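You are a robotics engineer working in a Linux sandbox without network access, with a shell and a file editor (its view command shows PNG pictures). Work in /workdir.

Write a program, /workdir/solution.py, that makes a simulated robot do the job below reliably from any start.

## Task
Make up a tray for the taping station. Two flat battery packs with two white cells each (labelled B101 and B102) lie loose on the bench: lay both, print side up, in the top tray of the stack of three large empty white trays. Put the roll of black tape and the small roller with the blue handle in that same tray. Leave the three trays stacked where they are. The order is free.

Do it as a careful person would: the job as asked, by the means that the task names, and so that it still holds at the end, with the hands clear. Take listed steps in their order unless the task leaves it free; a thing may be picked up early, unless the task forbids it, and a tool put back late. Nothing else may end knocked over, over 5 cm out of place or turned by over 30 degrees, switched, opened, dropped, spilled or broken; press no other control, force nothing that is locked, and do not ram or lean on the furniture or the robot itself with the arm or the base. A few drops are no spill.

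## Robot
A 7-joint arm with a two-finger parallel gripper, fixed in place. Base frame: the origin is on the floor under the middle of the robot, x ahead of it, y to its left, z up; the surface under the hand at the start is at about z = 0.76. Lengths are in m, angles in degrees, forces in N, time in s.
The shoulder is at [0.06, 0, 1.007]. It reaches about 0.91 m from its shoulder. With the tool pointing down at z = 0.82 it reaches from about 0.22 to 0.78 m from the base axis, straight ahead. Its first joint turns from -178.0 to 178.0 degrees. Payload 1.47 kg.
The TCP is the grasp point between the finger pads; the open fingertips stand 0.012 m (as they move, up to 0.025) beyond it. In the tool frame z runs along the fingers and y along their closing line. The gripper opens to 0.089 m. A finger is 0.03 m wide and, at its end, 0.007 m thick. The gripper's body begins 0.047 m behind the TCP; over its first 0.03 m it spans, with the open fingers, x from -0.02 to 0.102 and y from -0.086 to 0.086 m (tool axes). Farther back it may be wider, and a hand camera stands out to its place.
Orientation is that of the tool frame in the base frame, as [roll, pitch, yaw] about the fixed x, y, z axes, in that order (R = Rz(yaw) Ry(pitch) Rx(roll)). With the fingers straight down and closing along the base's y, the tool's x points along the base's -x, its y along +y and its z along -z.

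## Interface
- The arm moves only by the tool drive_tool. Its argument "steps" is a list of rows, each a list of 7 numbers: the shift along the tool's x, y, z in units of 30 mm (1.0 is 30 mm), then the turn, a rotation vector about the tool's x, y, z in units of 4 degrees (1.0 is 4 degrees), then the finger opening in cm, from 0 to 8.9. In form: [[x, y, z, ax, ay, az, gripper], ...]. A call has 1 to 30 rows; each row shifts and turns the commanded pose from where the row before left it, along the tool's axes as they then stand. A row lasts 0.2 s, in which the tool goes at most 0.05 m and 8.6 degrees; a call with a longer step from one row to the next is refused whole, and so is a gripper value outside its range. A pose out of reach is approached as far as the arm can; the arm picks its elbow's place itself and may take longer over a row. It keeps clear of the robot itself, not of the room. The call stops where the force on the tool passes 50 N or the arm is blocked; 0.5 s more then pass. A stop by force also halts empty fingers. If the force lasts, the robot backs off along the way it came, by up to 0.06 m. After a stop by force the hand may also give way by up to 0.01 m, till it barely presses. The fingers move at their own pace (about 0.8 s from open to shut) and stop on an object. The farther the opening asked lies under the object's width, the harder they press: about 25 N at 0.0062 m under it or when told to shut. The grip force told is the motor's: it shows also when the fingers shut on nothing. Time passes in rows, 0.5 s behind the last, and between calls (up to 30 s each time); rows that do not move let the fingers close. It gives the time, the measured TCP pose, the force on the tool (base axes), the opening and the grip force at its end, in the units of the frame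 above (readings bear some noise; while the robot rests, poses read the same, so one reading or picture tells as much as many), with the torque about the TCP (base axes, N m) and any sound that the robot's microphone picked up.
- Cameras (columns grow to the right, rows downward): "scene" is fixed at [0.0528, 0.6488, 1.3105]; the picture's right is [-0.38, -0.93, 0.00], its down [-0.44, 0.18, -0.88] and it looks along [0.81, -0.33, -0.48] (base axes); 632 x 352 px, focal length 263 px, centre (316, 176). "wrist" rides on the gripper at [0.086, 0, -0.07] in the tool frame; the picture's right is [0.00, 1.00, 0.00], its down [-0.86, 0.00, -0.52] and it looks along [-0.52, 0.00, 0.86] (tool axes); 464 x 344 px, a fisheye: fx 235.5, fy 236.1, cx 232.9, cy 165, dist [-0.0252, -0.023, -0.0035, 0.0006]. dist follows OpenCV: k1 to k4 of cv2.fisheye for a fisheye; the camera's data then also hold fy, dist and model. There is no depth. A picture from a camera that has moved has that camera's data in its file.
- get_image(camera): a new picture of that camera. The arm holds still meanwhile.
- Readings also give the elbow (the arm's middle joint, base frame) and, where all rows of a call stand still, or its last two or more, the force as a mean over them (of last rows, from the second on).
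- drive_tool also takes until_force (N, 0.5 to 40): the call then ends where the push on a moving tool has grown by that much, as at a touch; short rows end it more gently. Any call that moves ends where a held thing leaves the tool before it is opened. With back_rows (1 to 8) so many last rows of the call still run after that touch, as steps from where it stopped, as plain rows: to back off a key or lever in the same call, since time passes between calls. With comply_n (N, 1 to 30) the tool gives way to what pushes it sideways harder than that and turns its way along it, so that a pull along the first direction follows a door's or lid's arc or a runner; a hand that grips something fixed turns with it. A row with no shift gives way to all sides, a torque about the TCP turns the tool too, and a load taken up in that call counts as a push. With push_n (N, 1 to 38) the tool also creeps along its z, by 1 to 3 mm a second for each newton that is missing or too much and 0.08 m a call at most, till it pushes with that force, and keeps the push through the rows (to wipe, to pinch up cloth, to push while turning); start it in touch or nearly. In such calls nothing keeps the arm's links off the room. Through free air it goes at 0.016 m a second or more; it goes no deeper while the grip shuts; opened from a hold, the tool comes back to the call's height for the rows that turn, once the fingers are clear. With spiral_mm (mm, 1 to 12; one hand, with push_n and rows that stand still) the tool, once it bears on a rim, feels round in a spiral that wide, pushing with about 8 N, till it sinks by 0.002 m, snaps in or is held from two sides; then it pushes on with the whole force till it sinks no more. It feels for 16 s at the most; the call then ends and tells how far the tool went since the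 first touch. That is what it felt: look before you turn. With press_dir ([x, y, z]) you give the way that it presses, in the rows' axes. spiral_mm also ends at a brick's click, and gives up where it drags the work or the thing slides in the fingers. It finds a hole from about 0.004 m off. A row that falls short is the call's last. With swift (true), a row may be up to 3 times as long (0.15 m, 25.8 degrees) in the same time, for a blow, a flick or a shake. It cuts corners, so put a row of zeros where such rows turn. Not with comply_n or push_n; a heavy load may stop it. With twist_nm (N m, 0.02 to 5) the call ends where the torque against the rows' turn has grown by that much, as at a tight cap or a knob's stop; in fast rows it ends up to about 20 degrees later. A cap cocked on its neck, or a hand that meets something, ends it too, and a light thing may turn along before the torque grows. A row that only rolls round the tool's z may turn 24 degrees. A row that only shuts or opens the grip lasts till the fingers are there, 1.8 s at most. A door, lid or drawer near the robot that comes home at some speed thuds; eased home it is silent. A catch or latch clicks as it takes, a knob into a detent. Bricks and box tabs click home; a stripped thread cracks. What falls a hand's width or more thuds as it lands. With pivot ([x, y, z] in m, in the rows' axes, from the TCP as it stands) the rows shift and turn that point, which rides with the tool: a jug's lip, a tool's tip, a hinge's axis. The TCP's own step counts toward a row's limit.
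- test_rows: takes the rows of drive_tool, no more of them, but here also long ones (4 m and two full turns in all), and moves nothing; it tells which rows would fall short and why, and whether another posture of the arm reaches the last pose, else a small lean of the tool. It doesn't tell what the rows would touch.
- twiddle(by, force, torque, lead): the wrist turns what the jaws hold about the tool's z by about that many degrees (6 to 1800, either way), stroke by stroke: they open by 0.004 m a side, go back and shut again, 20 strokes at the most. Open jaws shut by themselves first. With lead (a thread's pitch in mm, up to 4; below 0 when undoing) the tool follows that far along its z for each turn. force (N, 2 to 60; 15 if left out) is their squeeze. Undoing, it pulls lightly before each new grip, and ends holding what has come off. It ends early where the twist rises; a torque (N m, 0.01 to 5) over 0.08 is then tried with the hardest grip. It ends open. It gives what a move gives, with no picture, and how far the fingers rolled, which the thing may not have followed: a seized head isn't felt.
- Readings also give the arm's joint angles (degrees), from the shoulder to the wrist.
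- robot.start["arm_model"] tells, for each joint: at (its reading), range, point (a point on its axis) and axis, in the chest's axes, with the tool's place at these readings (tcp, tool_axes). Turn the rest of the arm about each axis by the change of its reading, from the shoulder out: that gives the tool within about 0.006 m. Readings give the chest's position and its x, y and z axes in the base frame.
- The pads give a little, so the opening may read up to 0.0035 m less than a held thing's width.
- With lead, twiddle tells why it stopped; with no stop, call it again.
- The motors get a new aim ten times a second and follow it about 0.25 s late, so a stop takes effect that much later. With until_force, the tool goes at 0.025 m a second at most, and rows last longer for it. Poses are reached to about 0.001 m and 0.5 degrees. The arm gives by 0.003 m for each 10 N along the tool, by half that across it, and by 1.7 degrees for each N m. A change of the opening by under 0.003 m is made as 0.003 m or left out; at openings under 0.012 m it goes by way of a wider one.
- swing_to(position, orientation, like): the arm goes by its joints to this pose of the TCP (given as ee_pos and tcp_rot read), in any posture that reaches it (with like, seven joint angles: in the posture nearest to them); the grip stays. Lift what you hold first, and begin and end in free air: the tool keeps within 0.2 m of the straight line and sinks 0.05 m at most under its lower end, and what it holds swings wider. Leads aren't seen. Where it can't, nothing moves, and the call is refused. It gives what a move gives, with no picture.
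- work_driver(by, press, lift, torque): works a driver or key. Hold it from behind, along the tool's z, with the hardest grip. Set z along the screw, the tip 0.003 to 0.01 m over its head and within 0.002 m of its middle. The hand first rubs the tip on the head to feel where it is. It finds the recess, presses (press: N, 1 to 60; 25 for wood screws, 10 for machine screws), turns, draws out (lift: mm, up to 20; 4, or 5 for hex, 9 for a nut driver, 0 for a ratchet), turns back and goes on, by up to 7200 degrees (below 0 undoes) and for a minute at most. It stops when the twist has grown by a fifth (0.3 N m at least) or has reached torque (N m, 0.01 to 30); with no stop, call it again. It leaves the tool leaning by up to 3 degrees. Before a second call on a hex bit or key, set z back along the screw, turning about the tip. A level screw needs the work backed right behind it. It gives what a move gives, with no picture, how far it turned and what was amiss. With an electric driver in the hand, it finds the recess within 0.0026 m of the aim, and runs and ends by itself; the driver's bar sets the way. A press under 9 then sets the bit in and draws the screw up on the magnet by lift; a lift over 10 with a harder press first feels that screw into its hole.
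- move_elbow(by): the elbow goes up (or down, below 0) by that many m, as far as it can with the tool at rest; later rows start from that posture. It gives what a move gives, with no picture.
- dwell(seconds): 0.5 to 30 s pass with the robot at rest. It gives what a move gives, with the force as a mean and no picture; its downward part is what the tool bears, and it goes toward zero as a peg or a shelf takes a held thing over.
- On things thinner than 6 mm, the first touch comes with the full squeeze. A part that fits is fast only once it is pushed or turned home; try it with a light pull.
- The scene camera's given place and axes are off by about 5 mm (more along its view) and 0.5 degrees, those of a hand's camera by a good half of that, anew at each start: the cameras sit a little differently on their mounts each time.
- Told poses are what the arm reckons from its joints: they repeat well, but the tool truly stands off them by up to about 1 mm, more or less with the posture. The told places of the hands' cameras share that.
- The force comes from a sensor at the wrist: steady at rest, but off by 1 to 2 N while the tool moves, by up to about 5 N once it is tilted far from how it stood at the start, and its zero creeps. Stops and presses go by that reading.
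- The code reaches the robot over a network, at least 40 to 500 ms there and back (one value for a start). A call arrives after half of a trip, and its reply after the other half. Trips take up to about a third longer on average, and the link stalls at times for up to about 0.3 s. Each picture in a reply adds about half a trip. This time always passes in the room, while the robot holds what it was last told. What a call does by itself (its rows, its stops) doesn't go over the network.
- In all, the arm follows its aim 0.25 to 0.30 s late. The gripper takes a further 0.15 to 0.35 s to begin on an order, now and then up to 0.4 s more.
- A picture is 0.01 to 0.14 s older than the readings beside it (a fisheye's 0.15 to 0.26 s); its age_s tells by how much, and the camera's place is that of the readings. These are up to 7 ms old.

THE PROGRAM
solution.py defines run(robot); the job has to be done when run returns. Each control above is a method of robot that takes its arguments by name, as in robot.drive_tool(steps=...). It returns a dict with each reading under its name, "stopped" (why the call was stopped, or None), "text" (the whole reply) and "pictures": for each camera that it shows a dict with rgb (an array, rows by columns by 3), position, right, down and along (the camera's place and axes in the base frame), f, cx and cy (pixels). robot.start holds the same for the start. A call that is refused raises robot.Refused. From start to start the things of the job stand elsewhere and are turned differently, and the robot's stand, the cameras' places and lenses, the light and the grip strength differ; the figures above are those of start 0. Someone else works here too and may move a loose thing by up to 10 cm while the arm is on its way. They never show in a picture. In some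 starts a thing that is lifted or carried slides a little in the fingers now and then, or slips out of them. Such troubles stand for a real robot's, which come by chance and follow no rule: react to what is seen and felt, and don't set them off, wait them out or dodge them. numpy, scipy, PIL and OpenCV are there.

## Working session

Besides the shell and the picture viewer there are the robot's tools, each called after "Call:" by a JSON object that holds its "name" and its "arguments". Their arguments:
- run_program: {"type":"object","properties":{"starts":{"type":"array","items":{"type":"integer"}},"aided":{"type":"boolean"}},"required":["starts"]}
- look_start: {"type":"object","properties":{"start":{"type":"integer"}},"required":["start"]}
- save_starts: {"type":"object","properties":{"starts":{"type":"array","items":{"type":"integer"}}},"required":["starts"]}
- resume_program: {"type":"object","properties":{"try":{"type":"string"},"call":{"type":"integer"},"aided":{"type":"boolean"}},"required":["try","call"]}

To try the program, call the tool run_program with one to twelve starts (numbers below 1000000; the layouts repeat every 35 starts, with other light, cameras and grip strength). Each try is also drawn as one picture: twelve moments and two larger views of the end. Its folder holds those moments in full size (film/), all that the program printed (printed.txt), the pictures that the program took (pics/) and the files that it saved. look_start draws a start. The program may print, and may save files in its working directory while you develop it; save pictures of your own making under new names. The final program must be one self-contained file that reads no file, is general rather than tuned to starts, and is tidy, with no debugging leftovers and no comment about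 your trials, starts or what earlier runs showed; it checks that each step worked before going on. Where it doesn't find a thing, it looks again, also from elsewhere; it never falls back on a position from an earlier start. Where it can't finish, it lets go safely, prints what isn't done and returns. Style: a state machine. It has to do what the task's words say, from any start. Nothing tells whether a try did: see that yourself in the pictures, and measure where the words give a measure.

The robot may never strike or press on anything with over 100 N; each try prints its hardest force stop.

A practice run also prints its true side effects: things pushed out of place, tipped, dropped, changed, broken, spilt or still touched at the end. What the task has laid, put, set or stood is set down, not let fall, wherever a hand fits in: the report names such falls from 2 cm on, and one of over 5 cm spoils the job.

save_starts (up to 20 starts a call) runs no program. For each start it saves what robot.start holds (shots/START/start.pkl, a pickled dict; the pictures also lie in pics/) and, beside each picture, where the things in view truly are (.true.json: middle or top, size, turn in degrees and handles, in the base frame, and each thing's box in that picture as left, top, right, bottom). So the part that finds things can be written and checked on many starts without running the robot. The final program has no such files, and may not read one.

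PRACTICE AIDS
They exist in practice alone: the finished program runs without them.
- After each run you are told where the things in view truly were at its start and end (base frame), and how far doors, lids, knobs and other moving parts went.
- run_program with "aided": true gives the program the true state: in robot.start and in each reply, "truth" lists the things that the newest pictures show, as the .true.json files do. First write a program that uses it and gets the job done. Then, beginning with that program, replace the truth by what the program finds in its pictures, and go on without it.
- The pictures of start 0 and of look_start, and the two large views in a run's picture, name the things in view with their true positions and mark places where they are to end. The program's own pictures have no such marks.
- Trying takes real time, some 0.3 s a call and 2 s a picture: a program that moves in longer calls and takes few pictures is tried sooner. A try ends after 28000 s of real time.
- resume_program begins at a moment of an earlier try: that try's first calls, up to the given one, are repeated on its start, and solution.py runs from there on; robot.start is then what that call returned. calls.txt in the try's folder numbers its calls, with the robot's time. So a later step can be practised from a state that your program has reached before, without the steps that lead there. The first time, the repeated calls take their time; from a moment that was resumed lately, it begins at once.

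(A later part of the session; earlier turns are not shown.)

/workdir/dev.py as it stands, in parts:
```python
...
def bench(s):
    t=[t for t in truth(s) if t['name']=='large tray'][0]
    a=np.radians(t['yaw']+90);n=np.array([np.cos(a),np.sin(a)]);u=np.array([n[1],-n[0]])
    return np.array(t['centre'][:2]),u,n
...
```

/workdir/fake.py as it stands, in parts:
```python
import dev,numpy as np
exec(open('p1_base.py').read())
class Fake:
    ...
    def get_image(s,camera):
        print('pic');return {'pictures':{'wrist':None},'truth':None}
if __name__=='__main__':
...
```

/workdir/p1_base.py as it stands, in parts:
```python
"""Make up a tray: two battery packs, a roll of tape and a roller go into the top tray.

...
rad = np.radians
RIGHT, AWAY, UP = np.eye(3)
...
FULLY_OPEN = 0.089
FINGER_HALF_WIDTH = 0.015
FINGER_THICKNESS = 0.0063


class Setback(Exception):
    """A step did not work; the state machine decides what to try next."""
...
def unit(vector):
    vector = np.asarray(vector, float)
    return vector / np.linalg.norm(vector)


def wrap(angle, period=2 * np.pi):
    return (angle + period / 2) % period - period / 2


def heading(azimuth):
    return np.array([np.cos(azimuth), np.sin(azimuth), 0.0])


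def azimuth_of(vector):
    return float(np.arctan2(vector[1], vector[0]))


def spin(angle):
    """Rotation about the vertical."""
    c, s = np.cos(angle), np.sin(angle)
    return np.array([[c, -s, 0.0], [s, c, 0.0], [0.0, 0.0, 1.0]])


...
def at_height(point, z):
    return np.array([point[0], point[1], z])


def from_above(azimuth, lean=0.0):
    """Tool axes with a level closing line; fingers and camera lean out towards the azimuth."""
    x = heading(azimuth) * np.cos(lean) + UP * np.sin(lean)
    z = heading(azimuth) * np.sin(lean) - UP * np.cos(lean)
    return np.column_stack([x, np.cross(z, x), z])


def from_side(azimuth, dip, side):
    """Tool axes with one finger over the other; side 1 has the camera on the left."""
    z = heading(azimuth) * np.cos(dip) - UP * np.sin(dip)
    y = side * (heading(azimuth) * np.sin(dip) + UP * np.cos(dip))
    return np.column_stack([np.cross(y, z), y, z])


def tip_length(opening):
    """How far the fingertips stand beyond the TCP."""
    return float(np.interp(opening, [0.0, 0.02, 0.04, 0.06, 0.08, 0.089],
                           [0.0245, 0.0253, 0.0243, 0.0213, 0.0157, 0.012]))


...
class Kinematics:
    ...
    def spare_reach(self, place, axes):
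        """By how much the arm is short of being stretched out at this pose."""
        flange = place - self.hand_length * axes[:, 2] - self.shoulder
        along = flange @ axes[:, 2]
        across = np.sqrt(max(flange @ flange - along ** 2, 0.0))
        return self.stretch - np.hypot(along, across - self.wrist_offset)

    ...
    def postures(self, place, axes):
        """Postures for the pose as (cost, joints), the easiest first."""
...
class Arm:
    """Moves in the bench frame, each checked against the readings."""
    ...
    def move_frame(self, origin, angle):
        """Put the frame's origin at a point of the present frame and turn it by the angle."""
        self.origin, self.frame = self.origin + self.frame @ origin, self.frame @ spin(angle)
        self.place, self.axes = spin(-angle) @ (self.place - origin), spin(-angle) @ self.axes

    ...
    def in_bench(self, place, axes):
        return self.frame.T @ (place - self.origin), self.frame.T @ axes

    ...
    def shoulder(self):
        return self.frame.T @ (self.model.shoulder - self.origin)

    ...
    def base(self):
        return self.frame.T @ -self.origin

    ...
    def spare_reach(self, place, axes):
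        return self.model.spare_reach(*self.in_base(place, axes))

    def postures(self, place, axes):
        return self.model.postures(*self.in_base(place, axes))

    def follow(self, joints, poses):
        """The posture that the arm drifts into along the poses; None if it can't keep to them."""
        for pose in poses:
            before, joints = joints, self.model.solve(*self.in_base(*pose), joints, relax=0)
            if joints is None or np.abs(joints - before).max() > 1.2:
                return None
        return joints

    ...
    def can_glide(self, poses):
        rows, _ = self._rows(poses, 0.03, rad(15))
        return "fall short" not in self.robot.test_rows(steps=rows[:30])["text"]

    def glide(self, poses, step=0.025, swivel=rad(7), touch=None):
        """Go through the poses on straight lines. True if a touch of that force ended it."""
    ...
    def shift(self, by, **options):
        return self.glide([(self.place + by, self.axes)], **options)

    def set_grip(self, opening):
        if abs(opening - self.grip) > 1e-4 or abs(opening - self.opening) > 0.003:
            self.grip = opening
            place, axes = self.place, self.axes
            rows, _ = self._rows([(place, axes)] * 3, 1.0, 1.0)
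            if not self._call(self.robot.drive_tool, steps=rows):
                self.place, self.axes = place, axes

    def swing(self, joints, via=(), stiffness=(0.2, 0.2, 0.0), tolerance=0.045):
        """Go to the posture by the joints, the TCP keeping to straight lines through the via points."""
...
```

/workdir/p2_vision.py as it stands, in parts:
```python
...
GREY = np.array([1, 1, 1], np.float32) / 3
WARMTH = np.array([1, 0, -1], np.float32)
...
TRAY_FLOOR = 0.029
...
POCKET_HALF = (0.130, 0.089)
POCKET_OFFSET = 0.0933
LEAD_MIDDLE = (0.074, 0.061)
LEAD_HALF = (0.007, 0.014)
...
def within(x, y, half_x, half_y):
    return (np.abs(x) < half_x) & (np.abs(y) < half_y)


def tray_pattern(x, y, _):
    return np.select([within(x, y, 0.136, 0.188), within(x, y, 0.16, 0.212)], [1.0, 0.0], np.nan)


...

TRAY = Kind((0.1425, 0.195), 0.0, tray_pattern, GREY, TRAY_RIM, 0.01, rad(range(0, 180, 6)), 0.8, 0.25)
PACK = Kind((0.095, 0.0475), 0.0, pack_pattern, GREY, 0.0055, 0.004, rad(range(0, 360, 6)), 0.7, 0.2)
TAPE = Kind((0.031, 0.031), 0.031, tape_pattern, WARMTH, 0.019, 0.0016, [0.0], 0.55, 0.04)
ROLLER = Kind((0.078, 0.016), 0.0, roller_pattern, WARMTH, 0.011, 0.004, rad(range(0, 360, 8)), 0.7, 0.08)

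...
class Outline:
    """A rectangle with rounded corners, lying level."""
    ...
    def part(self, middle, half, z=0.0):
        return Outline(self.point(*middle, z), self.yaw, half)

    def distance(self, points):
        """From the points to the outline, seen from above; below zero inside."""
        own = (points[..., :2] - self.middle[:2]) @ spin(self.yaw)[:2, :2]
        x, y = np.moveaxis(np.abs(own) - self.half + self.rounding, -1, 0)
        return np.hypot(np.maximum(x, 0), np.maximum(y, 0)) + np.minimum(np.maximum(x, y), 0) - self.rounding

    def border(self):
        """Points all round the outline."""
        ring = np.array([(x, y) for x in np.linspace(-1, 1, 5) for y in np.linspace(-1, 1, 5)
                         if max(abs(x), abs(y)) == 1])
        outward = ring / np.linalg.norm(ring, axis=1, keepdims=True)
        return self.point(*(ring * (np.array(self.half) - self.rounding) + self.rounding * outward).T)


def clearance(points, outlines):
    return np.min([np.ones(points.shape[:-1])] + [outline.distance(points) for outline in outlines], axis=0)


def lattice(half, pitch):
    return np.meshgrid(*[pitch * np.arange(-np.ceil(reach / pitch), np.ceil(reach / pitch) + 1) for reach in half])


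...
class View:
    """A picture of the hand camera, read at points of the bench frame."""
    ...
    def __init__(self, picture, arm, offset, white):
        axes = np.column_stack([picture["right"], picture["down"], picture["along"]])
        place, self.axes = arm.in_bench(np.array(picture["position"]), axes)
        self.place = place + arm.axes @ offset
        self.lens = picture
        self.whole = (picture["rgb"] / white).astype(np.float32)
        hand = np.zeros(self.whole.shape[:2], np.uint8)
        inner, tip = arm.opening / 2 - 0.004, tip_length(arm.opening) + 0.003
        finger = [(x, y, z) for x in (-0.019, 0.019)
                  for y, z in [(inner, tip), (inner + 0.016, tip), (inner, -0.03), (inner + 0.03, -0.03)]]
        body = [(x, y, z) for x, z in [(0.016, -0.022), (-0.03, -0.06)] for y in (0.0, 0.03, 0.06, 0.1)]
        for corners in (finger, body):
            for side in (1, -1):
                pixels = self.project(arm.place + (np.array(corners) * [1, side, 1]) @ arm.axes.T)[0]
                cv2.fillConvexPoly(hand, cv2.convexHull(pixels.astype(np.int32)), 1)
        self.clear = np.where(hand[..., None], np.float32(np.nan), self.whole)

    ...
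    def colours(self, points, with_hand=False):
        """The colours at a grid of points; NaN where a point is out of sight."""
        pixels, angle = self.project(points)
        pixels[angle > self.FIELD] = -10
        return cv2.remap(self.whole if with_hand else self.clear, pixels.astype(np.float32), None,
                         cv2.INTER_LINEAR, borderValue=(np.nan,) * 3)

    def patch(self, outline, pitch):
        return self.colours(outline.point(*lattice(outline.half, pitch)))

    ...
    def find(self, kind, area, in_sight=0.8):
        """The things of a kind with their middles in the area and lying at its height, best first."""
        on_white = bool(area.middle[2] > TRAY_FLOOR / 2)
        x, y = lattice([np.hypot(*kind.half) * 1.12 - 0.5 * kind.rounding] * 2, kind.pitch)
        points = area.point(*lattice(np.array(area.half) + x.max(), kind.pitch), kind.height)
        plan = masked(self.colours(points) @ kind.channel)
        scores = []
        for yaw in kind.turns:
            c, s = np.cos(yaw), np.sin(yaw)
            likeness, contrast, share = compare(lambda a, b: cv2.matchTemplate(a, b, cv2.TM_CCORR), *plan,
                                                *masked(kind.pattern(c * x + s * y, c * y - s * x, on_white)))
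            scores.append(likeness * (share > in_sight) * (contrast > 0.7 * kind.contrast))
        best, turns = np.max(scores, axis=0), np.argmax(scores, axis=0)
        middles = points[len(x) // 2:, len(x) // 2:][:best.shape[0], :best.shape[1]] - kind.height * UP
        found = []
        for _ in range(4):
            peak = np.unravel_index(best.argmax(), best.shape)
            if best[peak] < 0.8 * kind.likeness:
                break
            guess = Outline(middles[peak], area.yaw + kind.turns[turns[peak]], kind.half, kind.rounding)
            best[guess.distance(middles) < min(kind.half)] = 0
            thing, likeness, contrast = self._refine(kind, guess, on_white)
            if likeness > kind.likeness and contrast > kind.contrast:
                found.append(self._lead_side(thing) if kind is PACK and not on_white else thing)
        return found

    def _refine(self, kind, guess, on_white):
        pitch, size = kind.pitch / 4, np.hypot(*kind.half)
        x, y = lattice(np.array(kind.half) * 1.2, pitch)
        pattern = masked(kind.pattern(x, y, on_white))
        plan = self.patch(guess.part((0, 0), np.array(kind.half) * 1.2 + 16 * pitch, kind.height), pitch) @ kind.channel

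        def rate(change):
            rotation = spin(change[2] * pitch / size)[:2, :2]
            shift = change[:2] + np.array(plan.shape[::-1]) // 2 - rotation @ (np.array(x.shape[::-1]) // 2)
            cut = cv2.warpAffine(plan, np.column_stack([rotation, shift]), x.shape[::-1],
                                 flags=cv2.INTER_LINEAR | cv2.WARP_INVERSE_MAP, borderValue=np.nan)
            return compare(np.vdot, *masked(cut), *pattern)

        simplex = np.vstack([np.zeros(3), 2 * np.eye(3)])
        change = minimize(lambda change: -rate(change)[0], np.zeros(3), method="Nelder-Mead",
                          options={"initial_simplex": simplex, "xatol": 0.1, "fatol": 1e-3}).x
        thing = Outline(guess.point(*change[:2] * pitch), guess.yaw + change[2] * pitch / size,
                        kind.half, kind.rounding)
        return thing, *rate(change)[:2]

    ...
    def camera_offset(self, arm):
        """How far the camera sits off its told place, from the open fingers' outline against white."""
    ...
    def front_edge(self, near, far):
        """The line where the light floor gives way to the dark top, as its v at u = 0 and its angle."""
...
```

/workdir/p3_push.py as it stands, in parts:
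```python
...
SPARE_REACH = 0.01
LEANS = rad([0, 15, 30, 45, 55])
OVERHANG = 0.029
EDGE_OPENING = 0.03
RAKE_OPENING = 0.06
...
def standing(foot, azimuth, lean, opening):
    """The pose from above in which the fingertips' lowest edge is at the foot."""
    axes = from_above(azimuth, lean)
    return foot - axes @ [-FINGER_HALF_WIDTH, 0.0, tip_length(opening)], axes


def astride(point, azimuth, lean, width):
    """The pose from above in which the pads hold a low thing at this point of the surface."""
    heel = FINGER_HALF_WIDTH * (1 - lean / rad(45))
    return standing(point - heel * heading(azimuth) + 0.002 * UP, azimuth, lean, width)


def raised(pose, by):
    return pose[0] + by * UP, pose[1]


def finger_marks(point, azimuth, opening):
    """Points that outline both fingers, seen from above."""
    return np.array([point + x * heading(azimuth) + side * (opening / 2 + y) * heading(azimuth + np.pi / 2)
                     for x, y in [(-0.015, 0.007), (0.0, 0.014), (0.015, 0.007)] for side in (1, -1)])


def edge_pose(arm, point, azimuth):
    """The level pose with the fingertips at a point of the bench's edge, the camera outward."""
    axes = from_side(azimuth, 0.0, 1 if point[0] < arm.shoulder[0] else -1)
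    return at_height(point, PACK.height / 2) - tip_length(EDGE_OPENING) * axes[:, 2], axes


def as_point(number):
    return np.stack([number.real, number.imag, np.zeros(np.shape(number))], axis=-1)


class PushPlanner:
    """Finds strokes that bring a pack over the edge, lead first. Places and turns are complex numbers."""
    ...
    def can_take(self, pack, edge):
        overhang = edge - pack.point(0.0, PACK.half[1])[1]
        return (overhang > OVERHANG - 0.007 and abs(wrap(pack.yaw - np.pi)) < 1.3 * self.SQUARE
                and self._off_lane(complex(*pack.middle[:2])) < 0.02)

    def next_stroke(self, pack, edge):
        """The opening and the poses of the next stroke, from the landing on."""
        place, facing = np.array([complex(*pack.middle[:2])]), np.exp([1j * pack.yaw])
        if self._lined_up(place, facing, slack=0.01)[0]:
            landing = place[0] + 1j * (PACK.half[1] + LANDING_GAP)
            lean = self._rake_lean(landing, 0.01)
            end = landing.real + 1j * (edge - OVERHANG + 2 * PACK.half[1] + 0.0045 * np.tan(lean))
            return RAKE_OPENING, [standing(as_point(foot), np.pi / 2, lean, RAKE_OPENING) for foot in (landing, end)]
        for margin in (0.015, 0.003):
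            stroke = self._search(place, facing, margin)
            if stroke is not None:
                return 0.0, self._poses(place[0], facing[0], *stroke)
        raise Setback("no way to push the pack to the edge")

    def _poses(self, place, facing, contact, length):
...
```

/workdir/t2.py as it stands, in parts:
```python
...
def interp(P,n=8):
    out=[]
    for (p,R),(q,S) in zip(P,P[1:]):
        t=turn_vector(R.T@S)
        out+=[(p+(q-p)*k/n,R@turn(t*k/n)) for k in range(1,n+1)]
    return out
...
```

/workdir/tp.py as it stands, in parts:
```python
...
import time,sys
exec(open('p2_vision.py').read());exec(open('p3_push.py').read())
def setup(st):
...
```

```bash
cd /workdir && cat > p4_job.py <<'E'


# ---------------------------------------------------------------- the job

WANTED = {ROLLER: 1, TAPE: 1, PACK: 2}
NAMES = {ROLLER: "roller", TAPE: "roll of tape", PACK: "battery pack"}
GRIP_WIDTH = {ROLLER: 0.017, TAPE: 0.062, PACK: 0.0055}
HOVER = 0.07
CARRY_LOW = 0.025
CARRY_HIGH = 0.07
BERTH = (-0.023, 0.035)
SEARCH_PLACES = [(0.4, 0.13), (-0.36, 0.13), (0.0, 0.05), (0.62, 0.1), (-0.5, 0.08), (0.3, 0.33), (-0.3, 0.33)]
MOST_SETBACKS = 12
MOST_STEPS = 400


class State(Enum):
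    FIND_TRAY = auto()
    MEASURE_BENCH = auto()
    TAKE_STOCK = auto()
    SEARCH = auto()
    LOOK_CLOSE = auto()
    PICK_UP = auto()
    SET_DOWN = auto()
    PUSH = auto()
    TAKE_AT_EDGE = auto()
    LAY_DOWN = auto()
    RECOVER = auto()
    PARK = auto()
    DONE = auto()


class Job:
    """The state machine: each state is the method of its name, which returns the next state."""

    def __init__(self, robot):
        self.robot, self.arm = robot, Arm(robot)
        self.camera_offset, self.white = np.zeros(3), None
        self.tray, self.edge, self.aside = None, 0.0, 0.3
        self.stowed = {kind: [] for kind in WANTED}
        self.loose, self.clutter = [], []
        self.search_places = list(SEARCH_PLACES)
        self.kind = self.thing = self.route = self.refuge = None
        self.setbacks = Counter()

    def run(self):
        state = State.FIND_TRAY
        for _ in range(MOST_STEPS):
            try:
                state = getattr(self, state.name.lower())()
            except Setback as setback:
                print(f"{state.name}: {setback}")
                self.setbacks[self.kind] += 1
                state = State.DONE if state is State.PARK else State.RECOVER
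            if state is State.DONE:
                break
        missing = [f"{self.lacking(kind)} x {NAMES[kind]}" for kind in WANTED if self.lacking(kind)]
        print(f"Not done, missing from the tray: {', '.join(missing)}." if missing else "The tray is made up.")

    # ---- what is known

    def lacking(self, kind):
        return max(WANTED[kind] - len(self.stowed[kind]), 0)

    def chores(self):
        return [kind for kind in WANTED
                if self.lacking(kind) and self.setbacks[kind] < MOST_SETBACKS * WANTED[kind]]

    def pockets(self):
        """The floors of the far and the near pocket."""
        return [self.tray.part((0.0, side * POCKET_OFFSET), POCKET_HALF, TRAY_FLOOR) for side in (1, -1)]

    def berths(self):
        """The places kept for the packs that are still to come."""
        return [pocket.part(BERTH, PACK.half) for pocket in self.pockets()
                if all(pocket.distance(pack.middle) > 0 for pack in self.stowed[PACK])]

    def in_tray(self):
        leads = [pack.part(LEAD_MIDDLE, LEAD_HALF) for pack in self.stowed[PACK]]
        return sum(self.stowed.values(), leads)

    def obstacles(self):
        return [self.tray, *self.clutter, *(thing for thing in self.loose if thing is not self.thing)]

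    def back_of_bench(self):
        """The station's equipment stands behind the tray's middle; the work is done before it."""
        return Outline((self.tray.middle[1] + 1.0) * AWAY, 0.0, (2.0, 1.0))

    # ---- looking and getting about

    def view(self):
        picture = self.robot.get_image(camera="wrist")["pictures"]["wrist"]
        white = np.percentile(picture["rgb"], 97) if self.white is None else self.white
        return View(picture, self.arm, self.camera_offset, white)

    def travel(self, pose, then=()):
        """Swing the empty hand to the pose, over the things and well out from the shoulder."""
        arm, via = self.arm, []
        for point in np.linspace(arm.place, pose[0], 5)[[1, 3]]:
            radius = max(np.linalg.norm((point - arm.shoulder)[:2]), 0.42)
            via.append(at_height(arm.shoulder + radius * heading(arm.bearing(point)), max(point[2], 0.15)))
        arm.swing(arm.posture_for(pose, then), via)

    def look_at(self, target, height, azimuth=None):
        azimuth = self.arm.bearing(target) if azimuth is None else azimuth
        for tilt in np.arange(0.0, 1.0, 0.15):
            axes = from_above(azimuth, 0.35 + tilt)
            place = at_height(target, height) - height * np.tan(tilt) * heading(azimuth) - axes @ CAMERA_MOUNT
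            if self.arm.spare_reach(place, axes) > 2 * SPARE_REACH:
                self.travel((place, axes))
                self.arm.set_grip(FULLY_OPEN)
                return self.view()
        raise Setback("the place is too far to look at")

    def sight_tray(self, target, azimuth):
        view = self.look_at(target - 0.02 * heading(azimuth), 0.4, azimuth)
        for tray in view.find(TRAY, Outline(target, azimuth, (0.11, 0.11)), in_sight=0.6):
            self.tray = Outline(tray.middle, azimuth - np.pi / 2 + wrap(tray.yaw - azimuth + np.pi / 2, np.pi), TRAY.half)
            return view
        raise Setback("the tray is not in sight")

    def make_sure_it_is_there(self):
        if self.view().misses(self.kind, self.thing):
            raise Setback(f"the {NAMES[self.kind]} is no longer where it was seen")

    def touch_down(self, expected, force=2.5):
        """Lower the hand till it touches; gives how far above the expected height of the TCP that was."""
        arm = self.arm
        for height, step in [(expected + 0.007, 0.005), (expected - 0.012, 0.0015)]:
            if arm.place[2] > height and arm.glide([(at_height(arm.place, height), arm.axes)], step, touch=force):
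                return arm.place[2] - expected
        raise Setback("nothing was felt under the hand")

    # ---- states: getting to know the place

    def find_tray(self):
        arm = self.arm
        for azimuth in (0.2, 0.9, -0.6, 1.6, -1.4):
            self.travel((at_height(arm.shoulder, 0.38) + 0.4 * heading(azimuth), from_above(azimuth, 0.7)))
            view = self.view()
            for tray in view.find(TRAY, Outline(at_height(view.place, 0.0), 0.0, (0.6, 0.6))):
                inside = view.patch(tray.part((0.0, 0.0), (0.11, 0.16), TRAY_FLOOR), 0.004) @ GREY
                if np.nanpercentile(inside, 2) > 0.6 * np.nanmedian(inside):
                    bearing = arm.bearing(tray.middle)
                    arm.move_frame(tray.middle, bearing + wrap(tray.yaw + np.pi / 2 - bearing, np.pi) - np.pi / 2)
                    return State.MEASURE_BENCH
        raise Setback("no large empty tray is in sight")

    def measure_bench(self):
        """Calibrate the camera over the white tray, then tie the frame to the bench's front edge."""
        arm = self.arm
        view = self.look_at(0.02 * AWAY, 0.22, np.pi / 2)
        floor = view.patch(Outline(TRAY_FLOOR * UP + 0.1 * AWAY, 0.0, (0.1, 0.05)), 0.004)
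        self.white = np.nanmedian(floor, axis=(0, 1)) * view.white
        for _ in range(4):
            self.camera_offset += View(view.lens, arm, self.camera_offset, self.white).camera_offset(arm)
        if np.linalg.norm(self.camera_offset) > 0.015:
            self.camera_offset = np.zeros(3)
        view = self.sight_tray(np.zeros(3), np.pi / 2)
        tray, self.tray = self.tray, None
        intercept, angle = view.front_edge(-0.39, -0.21)
        depth = (tray.middle - intercept * AWAY) @ heading(angle + np.pi / 2)
        arm.move_frame(tray.middle - depth * heading(angle + np.pi / 2), angle)
        self.tray = Outline(depth * AWAY, tray.yaw - angle, TRAY.half)
        return State.SEARCH

    def take_stock(self):
        view = self.sight_tray(self.tray.middle, self.tray.yaw + np.pi / 2)
        floor = self.tray.part((0.0, 0.0), TRAY.half, TRAY_FLOOR)
        self.stowed = {kind: view.find(kind, floor)[:count] for kind, count in WANTED.items()}
        return State.SEARCH if self.chores() else State.PARK

    def loose_things(self, view, target, half):
        area = Outline(at_height(target, 0.0), 0.0, half)
        found = {kind: [thing for thing in view.find(kind, area, in_sight=0.7)
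                        if self.tray.distance(thing.middle) > 0][:self.lacking(kind)]
                 for kind in WANTED if self.lacking(kind)}
        self.loose = sum(found.values(), [])
        return found

    def search(self):
        """Look the bench over, part by part; the small things go first, as they hinder the pushing."""
        for place in list(self.search_places):
            view = self.look_at(at_height(place, 0.0), 0.42)
            found = self.loose_things(view, place, (0.3, 0.2))
            self.clutter = view.clutter([self.tray, *self.loose])
            for kind in self.chores():
                if found[kind]:
                    self.kind, self.thing = kind, found[kind][0]
                    self.search_places.sort(key=lambda other: other != place)
                    return State.LOOK_CLOSE
        return State.PARK

    def look_close(self):
        target = self.thing.middle
        view = self.look_at(target, 0.24)
        found = self.loose_things(view, target, (0.22, 0.18))[self.kind]
        if not found:
            raise Setback(f"the {NAMES[self.kind]} is not in sight")
        self.thing = min(found, key=lambda thing: np.linalg.norm(thing.middle - target))
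        if np.linalg.norm(self.thing.middle - target) > 0.05:
            return State.LOOK_CLOSE
        return State.PUSH if self.kind is PACK else State.PICK_UP

    # ---- states: the tape and the roller

    def free_spot(self, behind, end_for_end):
        """The grip point and the hand's azimuth that leave the thing the most room in the tray."""
        kind, options = self.kind, []
        for slant in rad([0, 20, -20]) if kind is TAPE else rad([0, 90, -90]):
            azimuth = self.tray.yaw + np.pi / 2 + slant
            body = Outline(behind * heading(azimuth), azimuth + end_for_end, kind.half, kind.rounding).border()
            fingers = finger_marks(np.zeros(3), azimuth, GRIP_WIDTH[kind])
            for pocket in self.pockets():
                points = pocket.point(*lattice(pocket.half, 0.002)).reshape(-1, 1, 3)
                both = points + np.vstack([body, fingers])
                room = np.minimum(np.minimum(-pocket.distance(both), clearance(both, self.in_tray())).min(axis=1),
                                  clearance(points + body, self.kept_free()).min(axis=1) - 0.003)
                merit = np.minimum(room, 0.012) - 0.02 * np.linalg.norm(points[:, 0] - self.arm.shoulder, axis=1)
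                options.append((merit.max() - 0.006 * abs(slant), points[merit.argmax(), 0], azimuth))
        return max(options, key=lambda option: option[0])[1:]

    def kept_free(self):
        """The berths, and before each the room for the lead and the fingers."""
        return [part for berth in self.berths() for part in (berth, berth.part((-0.03, -0.07), (0.06, 0.04)))]

    def grips(self):
        """Ways to take the thing as (point, azimuth, opening), the best first."""
        thing, options = self.thing, []
        bearing = self.arm.bearing(thing.middle)
        if self.kind is TAPE:
            ways = [(0.0, bearing, skew, FULLY_OPEN) for skew in rad(range(-90, 91, 15))]
        else:
            ways = [(along, thing.yaw + half_turn, skew, 0.036 + 0.05 * abs(skew))
                    for along in (-0.008, -0.03, -0.052) for half_turn in (0.0, np.pi)
                    for skew in rad(range(-50, 51, 10))]
        for along, azimuth, skew, opening in ways:
            point, off_bearing = thing.point(along, 0.0), wrap(azimuth + skew - bearing)
            marks = finger_marks(point, azimuth + skew, opening)
            cost = (abs(skew) + 6 * abs(along) + 0.2 * abs(off_bearing)
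                    + 100 * max(0.006 - clearance(marks, self.obstacles()).min(), 0)
                    + 5 * max(-self.back_of_bench().distance(marks).min(), 0))
            options.append((cost, point, bearing + off_bearing, opening))
        return [option[1:] for option in sorted(options, key=lambda option: option[0])]

    def plan_carry(self):
        """The opening, the gripping pose and the route to the tray, low for as long as it can be."""
        arm, thing, width = self.arm, self.thing, GRIP_WIDTH[self.kind]
        for point, azimuth, opening in self.grips():
            leans = [lean for lean in LEANS if arm.spare_reach(*astride(point, azimuth, lean, width)) > SPARE_REACH]
            if not leans:
                continue
            forward = np.cos(azimuth - thing.yaw) > 0
            behind = np.linalg.norm(thing.middle - point) * (1 if forward else -1)
            spot, final = self.free_spot(behind, 0.0 if forward else np.pi)
            for lean in leans:
                route = []
                for share in np.linspace(0, 1, 11):
                    under = point + share * (spot - point)
                    gap = self.tray.distance(under) - thing.half[0] - abs(behind)
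                    height = max(np.interp(gap, [0.04, 0.1], [CARRY_HIGH, CARRY_LOW]), point[2] + CARRY_LOW)
                    route.append(astride(at_height(under, height), azimuth + share * (final - azimuth), lean, width))
                route.append(astride(spot, final, lean, width))
                if min(arm.spare_reach(*pose) for pose in route) > SPARE_REACH:
                    return opening, astride(point, azimuth, lean, width), route
        raise Setback(f"the {NAMES[self.kind]} is out of reach")

    def grip(self):
        arm, width = self.arm, GRIP_WIDTH[self.kind]
        arm.set_grip(0.0)
        if not max(width - 0.007, 0.0015) < arm.opening < width + 0.005:
            raise Setback(f"the fingers did not get the {NAMES[self.kind]}")
        arm.least_hold = arm.opening / 2

    def pick_up(self):
        opening, pose, self.route = self.plan_carry()
        self.travel(raised(pose, HOVER), [pose, *self.route])
        self.make_sure_it_is_there()
        self.arm.set_grip(opening)
        if self.arm.glide([pose], 0.005, touch=4.0) and self.arm.place[2] > pose[0][2] + 0.003:
            raise Setback("the fingers came down on something")
        self.refuge = pose
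        self.grip()
        return State.SET_DOWN

    def set_down(self):
        self.arm.glide(self.route[:-1], 0.035, rad(8))
        self.release(self.route[-1])
        return State.TAKE_STOCK

    def release(self, pose):
        arm = self.arm
        self.touch_down(pose[0][2])
        arm.least_hold = self.refuge = None
        arm.set_grip(min(arm.opening + 0.008, FULLY_OPEN))
        arm.shift(0.025 * UP, step=0.006)
        arm.shift((HOVER - 0.025) * UP)

    # ---- states: the packs

    def push(self):
        arm = self.arm
        planner = PushPlanner(arm, [self.back_of_bench(), *self.obstacles()], self.aside)
        if planner.can_take(self.thing, self.edge):
            return State.TAKE_AT_EDGE
        opening, poses, expected = planner.next_stroke(self.thing, self.edge)
        self.travel(raised(poses[0], HOVER), poses)
        arm.set_grip(opening)
        self.make_sure_it_is_there()
        level = self.touch_down(poses[0][0][2])
        if level > 0.004:
            raise Setback("the fingers came down on something")
        if arm.glide([raised(pose, level + 0.0006) for pose in poses], 0.005, rad(3), touch=14.0):
            raise Setback("the push met resistance")
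        arm.glide([(arm.place + 0.004 * unit(poses[-2][0] - poses[-1][0]) + rise * UP, arm.axes)
                   for rise in (0.001, HOVER)])
        self.thing = expected
        return State.LOOK_CLOSE

    def holding(self, far_edge, azimuth, dip):
        """The pose that has the middle of the held pack's far edge at that point."""
        axes = from_side(azimuth, dip, np.sign(self.arm.axes[2, 1]))
        return far_edge - self.overreach * axes[:, 2] + PACK.height / 2 * np.cos(dip) * UP, axes

    def take_at_edge(self):
        arm, pack = self.arm, self.thing
        azimuth = wrap(pack.yaw - np.pi / 2)
        inward = heading(azimuth)
        place, axes = edge_pose(arm, pack.middle - inward * (pack.middle[1] - self.edge) / inward[1], azimuth)
        before, beyond = (place - 0.07 * inward, axes), (place + 0.006 * inward, axes)
        try:
            arm.set_grip(EDGE_OPENING)
            self.travel(raised(before, 0.17), [before, beyond])
            if not arm.can_glide([before, beyond]):
                raise Setback("the level hand has no room at this part of the edge")
        except Setback:
            self.aside = min(abs(pack.middle[0] - arm.base[0]) + 0.05, 0.45)
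            raise
        arm.glide([raised(before, 0.09)])
        self.make_sure_it_is_there()
        arm.glide([before])
        if arm.glide([(place - 0.008 * inward, axes)], 0.005, touch=3.0):
            raise Setback("the fingers met the pack's side")
        arm.glide([beyond], 0.0015, touch=2.5)
        arm.glide([(at_height(arm.place - 0.002 * inward, place[2]), axes)])
        self.grip()
        self.overreach = (pack.middle - arm.place) @ inward + PACK.half[1]
        self.refuge = self.holding(np.array([pack.middle[0], 0.16, 0.0]), np.pi / 2, rad(45))
        arm.glide([raised((arm.place, axes), 0.012), raised(self.refuge, CARRY_LOW)], 0.02, rad(6))
        return State.LAY_DOWN

    def lay_down(self):
        arm, berth = self.arm, self.berths()[0]
        azimuth = berth.yaw + np.pi / 2
        far_edge = berth.point(0.0, PACK.half[1])
        for dip in rad([45, 52, 59, 66]):
            pose = self.holding(far_edge - 0.015 * heading(azimuth), azimuth, dip)
            drawn_back = (pose[0] - 0.06 * heading(azimuth) - 0.04 * UP, pose[1])
            if arm.spare_reach(*drawn_back) < 0.46:
                break
        above = raised(pose, 0.045)
        gate = above[0] + (TRAY.half[0] + PACK.half[0] + 0.06) * np.sign(arm.place[0]) * RIGHT
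        if abs(gate[0]) > abs(arm.place[0]):
            gate[0] = arm.place[0]
        gate[1] = arm.place[1]
        arm.glide([(gate, arm.axes)])
        arm.swing(arm.posture_for(above, [pose, drawn_back], nearness=0.5), stiffness=(6, 6, 6), tolerance=0.008)
        self.let_down(pose, 0.015)
        return State.TAKE_STOCK

    def let_down(self, pose, advance):
        """Stand the pack on its far edge, lower its near edge on the lower finger and draw that out."""
        arm, axes = self.arm, pose[1]
        forward, dip = unit(at_height(axes[:, 2], 0.0)), np.arcsin(-axes[2, 2])
        early = self.touch_down(pose[0][2], force=1.5)
        ahead = arm.place + np.clip(advance - early / np.tan(dip), 0.0, 1.5 * advance) * forward
        arm.glide([(arm.place + 0.002 * UP, axes), (ahead + 0.002 * UP, axes), (ahead, axes)], 0.005)
        arm.least_hold = self.refuge = None
        opening = 0.012 + OVERHANG * np.tan(dip - rad(12))
        arm.set_grip(opening)
        floor = pose[0][2] - self.overreach * np.sin(dip) - PACK.height / 2 * np.cos(dip)
        far_edge = at_height(ahead + (ahead[2] - floor) / np.tan(dip) * forward, floor)
        lower_tip = axes @ [0.0, -np.sign(axes[2, 1]) * opening / 2, tip_length(opening)]
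        arm.glide([(far_edge - back * forward + height * UP - lower_tip, axes)
                   for back, height in [(0.06, 0.03), (0.08, 0.009), (0.108, 0.008)]], 0.004)
        arm.shift(HOVER * UP - 0.015 * forward)

    # ---- states: trouble and the end

    def recover(self):
        """Put back what is held, get the hand clear and look again."""
        arm = self.arm
        if self.setbacks[self.kind] > 3 * MOST_SETBACKS:
            return State.PARK
        if arm.least_hold is not None:
            arm.glide([(at_height(self.refuge[0], arm.place[2]), self.refuge[1])])
            if self.kind is PACK:
                self.let_down(self.refuge, 0.0)
            else:
                self.release(self.refuge)
        elif arm.opening > arm.grip + 0.0015:
            arm.set_grip(min(arm.opening + 0.015, FULLY_OPEN))
        if arm.axes[2, 2] > -0.1 and arm.place[2] < 0.01:
            arm.shift(-0.05 * arm.axes[:, 2])
        clear = 0.17 + 0.06 * arm.axes[2, 2]
        if arm.place[2] < clear:
            arm.shift((clear - arm.place[2]) * UP)
        return State.FIND_TRAY if self.tray is None else State.TAKE_STOCK

    def park(self):
        if self.arm.place[2] < 0.2:
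            self.arm.shift(0.1 * UP)
        return State.DONE


def run(robot):
    Job(robot).run()
E
python3 - <<'E'
s=open('p1_base.py').read()
s=s.replace('''    def follow(self, joints, poses):''','''    def posture_for(self, pose, then=(), nearness=0.03):
        """An easy posture for the pose, near the present one, from which the further poses can be followed."""
        options = sorted(self.postures(*pose),
                         key=lambda option: option[0] + nearness * np.sum((option[1] - self.joints) ** 2))
        if not options:
            raise Setback("the pose is out of reach")
        return next((joints for _, joints in options if self.follow(joints, then) is not None), options[0][1])

    def follow(self, joints, poses):''')
s=s.replace("FINGER_THICKNESS = 0.0063\n","FINGER_THICKNESS = 0.0063\nCAMERA_MOUNT = np.array([0.086, 0.0, -0.07])\n")
open('p1_base.py','w').write(s)
s=open('p2_vision.py').read()
s=s.replace("        self.lens = picture\n","        self.lens, self.white = picture, white\n")
s=s.replace("thing, likeness, contrast = self._refine","thing, likeness, contrast, _ = self._refine").replace("return thing, *rate(change)[:2]","return thing, *rate(change)")
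s=s.replace('''    def _refine(self''','''    def misses(self, kind, thing):
        """Whether enough of the thing's place is in sight to tell that it lies there no longer."""
        seen, likeness, _, share = self._refine(kind, thing, False)
        return share > 0.45 and (likeness < 0.8 * kind.likeness or np.linalg.norm(seen.middle - thing.middle) > 0.007)

    def clutter(self, known):
        """Outlines of the other bright or orange things on the bench."""
        pitch = 0.005
        points = Outline(np.array([self.place[0], 0.22, 0.0]), 0.0, (0.6, 0.2)).point(*lattice((0.6, 0.2), pitch))
        plan = np.nan_to_num(self.colours(points))
        mask = ((plan @ GREY > 0.55) | (plan @ WARMTH > 0.25)) & (clearance(points, known) > 0.01)
        mask = cv2.morphologyEx(mask.astype(np.uint8), cv2.MORPH_CLOSE, np.ones((3, 3)))
        outlines = []
        for contour in cv2.findContours(mask, cv2.RETR_EXTERNAL, cv2.CHAIN_APPROX_SIMPLE)[0]:
            middle, size, angle = cv2.minAreaRect(contour)
            if min(size) * pitch > 0.06 and cv2.contourArea(contour) > 0.4 * np.prod(size):
                outlines.append(Outline(points[0, 0] + pitch * at_height(middle, 0.0), rad(angle), pitch * np.array(size) / 2))
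        return outlines

    def _refine(self''')
s=s.replace("rad(range(0, 360, 8)), 0.7, 0.08)","rad(range(0, 360, 8)), 0.75, 0.1)")
s=s.replace('''    return np.select([within(x, y, 0.136, 0.188), within(x, y, 0.16, 0.212)], [1.0, 0.0], np.nan)''','''    """The white rim against the dark top."""
    return np.select([within(x, y, 0.136, 0.188), within(x, y, 0.16, 0.212)], [1.0, 0.0], np.nan)''').replace("rad(range(0, 180, 6)), 0.8, 0.25)","rad(range(0, 180, 6)), 0.65, 0.25)")
open('p2_vision.py','w').write(s)
s=open('p3_push.py').read()
s=s.replace('''"""The opening and the poses of the next stroke, from the landing on."""''','''"""The next stroke's opening, its poses from the landing on, and where it should leave the pack."""''')
s=s.replace('''            return RAKE_OPENING, [standing(as_point(foot), np.pi / 2, lean, RAKE_OPENING) for foot in (landing, end)]
''','''            poses = [standing(as_point(foot), np.pi / 2, lean, RAKE_OPENING) for foot in (landing, end)]
            return RAKE_OPENING, poses, Outline(as_point(end - 1j * PACK.half[1]), np.pi, PACK.half)
''')
s=s.replace('''                return 0.0, self._poses(place[0], facing[0], *stroke)
''','''                after = Outline(as_point(place[0] + facing[0] * self.shifts[tuple(stroke)]),
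                                pack.yaw + np.angle(self.turns[tuple(stroke)]), PACK.half)
                return 0.0, self._poses(place[0], facing[0], *stroke), after
''')
open('p3_push.py','w').write(s)
E
cat > dbg.py <<'E'


# ---- DEV ONLY
import pickle as _pk
_LOG=open('log.txt','w');_PICS=[];_T={'t':0,'n':0,'truth':None}
def _log(*a):
    print(f"[{_T['n']} {_T['t']:.0f}s]",*[np.round(x,4).tolist() if isinstance(x,(np.ndarray,float)) else _o(x) if isinstance(x,Outline) else x for x in a],file=_LOG,flush=True)
def _o(o): return f"({o.middle[0]*1000:.0f},{o.middle[1]*1000:.0f},{np.degrees(wrap(o.yaw)):.0f}d)"
class _R:
    def __init__(s,r): s._r=r;s.start=r.start;s.Refused=r.Refused
    def __getattr__(s,n):
        f=getattr(s._r,n)
        def g(**k):
            try: d=f(**k)
            except s.Refused as e: _log('   REFUSED',n,np.round(k.get('like',0)),str(e)[:60]);raise
            _T['n']+=1;_T['t']=d.get('time_s',_T['t'])
            if n=='get_image': _T['truth']=d.get('truth')
            if d.get('stopped'): _log('   stop',n,d['stopped'][:70],d.get('ee_pos'),d.get('ft_force'),d.get('opening'))
            if 'sound' in d.get('text','').lower() or 'thud' in d.get('text',''): _log('   SOUND',[l for l in d['text'].split('\n') if 'ound' in l or 'thud' in l])
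            return d
        return g
def _wrap(name):
    f=getattr(Job,name)
    def g(s,*a,**k):
        if name in _ST: _log(name.upper())
        try: r=f(s,*a,**k)
        except Setback as e:
            if name in _ST: _log('  SETBACK',str(e),np.degrees(s.arm.joints).round(),s.arm.place)
            raise
        if name=='view':
            _PICS.append(dict(n=_T['n'],pic=r.lens,origin=s.arm.origin,frame=s.arm.frame,place=s.arm.place,axes=s.arm.axes,opening=s.arm.opening,offset=s.camera_offset.copy(),white=r.white,truth=_T['truth'],tray=s.tray and (s.tray.middle,s.tray.yaw),thing=s.thing and (s.thing.middle,s.thing.yaw)))
        if name in('look_close','take_stock'):
            _log('  seen',*([s.thing] if name=='look_close' else [s.tray,*[f"{NAMES[k]}{_o(o)}" for k in s.stowed for o in s.stowed[k]]]))
            if _T['truth']:
                L=[]
                for t in _T['truth']:
                    if t['name'] in('plain battery pack','insulating tape','tape roller','large tray'):
                        p,R=s.arm.in_bench(np.array(t['centre']),spin(rad(t['yaw'])))
                        if np.linalg.norm((p-(s.thing.middle if name=='look_close' else s.tray.middle))[:2])<(0.03 if name=='look_close' else 0.25): L.append(f"{t['name'].split()[-1]}({p[0]*1000:.0f},{p[1]*1000:.0f},{np.degrees(azimuth_of(R[:,0])):.0f}d z{p[2]*1000:.0f} t{t['tilt']})")
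                _log('  true',*L)
        if name=='push' and r is State.LOOK_CLOSE: _log('  want',s.thing,'lean',round(np.degrees(np.arccos(min(1,-s.arm.axes[2,2])))),'open',s.arm.grip)
        if name=='touch_down': _log('  early',r)
        if name=='grip': _log('  opening',s.arm.opening,s.arm.place,np.degrees(s.arm.joints).round())
        if name=='search': _log('  loose',*s.loose,'clutter',*[_o(c)+str(np.round(c.half,2)) for c in s.clutter])
        if name=='measure_bench': _log('  tray',s.tray,s.arm.origin,s.camera_offset,s.white)
        return r
    setattr(Job,name,g)
_ST=[x.name.lower() for x in State if x is not State.DONE]
for _n in _ST+['view','touch_down','grip']: _wrap(_n)
def run(robot):
    try: Job(_R(robot)).run()
    finally: _pk.dump(_PICS,open('views.pkl','wb'))
E
cat > mk.sh <<'E'
#!/bin/bash
cd /workdir; cat p1_base.py p2_vision.py p3_push.py p4_job.py "$@" > solution.py; python3 -m py_compile solution.py && wc -l solution.py
E
chmod +x mk.sh; ./mk.sh dbg.py
```

```text
1289 solution.py
```

Call:
{"name": "run_program", "arguments": {"starts": [0], "aided": true}}

```text
start 0: the program ran to its end; ended at 552 s after 234 calls; force stops 0; side effects: none; picture: runs/014_start0/film.png
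truly, at the start (base frame, m): plain battery pack middle [0.548, 0.344, 0.763], turned 2.0 degrees; large tray middle [0.665, -0.095, 0.794], turned -90.0 degrees; plain battery pack middle [0.581, -0.543, 0.763], turned -103.0 degrees; insulating tape middle [0.597, 0.192, 0.769], turned -17.0 degrees; tape roller middle [0.603, -0.391, 0.769], turned -12.0 degrees; large battery tray middle [0.665, -0.095, 0.781], turned -90.0 degrees; large battery tray middle [0.665, -0.095, 0.768], turned -90.0 degrees
truly, at the end (base frame, m): plain battery pack middle [0.614, -0.073, 0.792], turned 90.0 degrees; large tray middle [0.667, -0.095, 0.794], turned -90.0 degrees; plain battery pack middle [0.801, -0.071, 0.792], turned 90.0 degrees; insulating tape middle [0.71, -0.052, 0.798], turned -38.0 degrees; tape roller middle [0.57, -0.194, 0.798], turned 0.0 degrees; laid tape strip middle [0.575, -0.021, 0.795], turned 90.0 degrees; roller wheel middle [0.635, -0.195, 0.801], turned to 1.6 degrees (shut 0.0, open 360.0); lead of pack b one zero two middle [0.552, 0.001, 0.791], turned to -1.2 degrees (shut 0.0, open 90.0); large battery tray middle [0.666, -0.095, 0.781], turned -90.0 degrees; large battery tray middle [0.665, -0.095, 0.768], turned -90.0 degrees; lead of pack b one zero one middle [0.738, 0.003, 0.791], turned to -0.6 degrees (shut 0.0, open 90.0); laid tape strip middle [0.761, -0.019, 0.795], turned 90.0 degrees; tape strip middle [0.682, -0.272, 0.761], turned -89.0 degrees; tape strip middle [0.7, -0.271, 0.761], turned -89.0 degrees; tape strip middle [0.718, -0.271, 0.761], turned -89.0 degrees; tape strip middle [0.736, -0.27, 0.761], turned -89.0 degrees
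truly, parts that move: roller wheel turns from 0 (shut) to 360 (open) degrees: -0 at the start, -0.2 to 2.7 on the way, 1.6 at the end; lead of pack b one zero one turns from 0 (shut) to 90 (open) degrees: -0.9 at the start, -2.7 to -0.5 on the way, -0.6 at the end; right margin of the tape sheet turns from 0 (shut) to 90 (open) degrees: -0 at the start, -0 to -0 on the way, -0 at the end; left margin of the tape sheet turns from 0 (shut) to 90 (open) degrees: -0 at the start, -0 to -0 on the way, -0 at the end; probe clamp lever turns from -3 (shut) to 80 (open) degrees: 80 at the start, 80 to 80 on the way, 80 at the end; tester power switch turns from 0 (shut) to 90 (open) degrees: 0 at the start, 0 to 0 on the way, 0 at the end; tester mode dial turns from 0 (shut) to 90 (open) degrees: 0 at the start, 0 to 0 on the way, 0 at the end; emergency stop knob slides from 0 (shut) to 8 (open) mm: 0 at the start, 0 to 0 on the way, 0 at the end
SET_DOWN: it slipped out of the fingers
The tray is made up.
```

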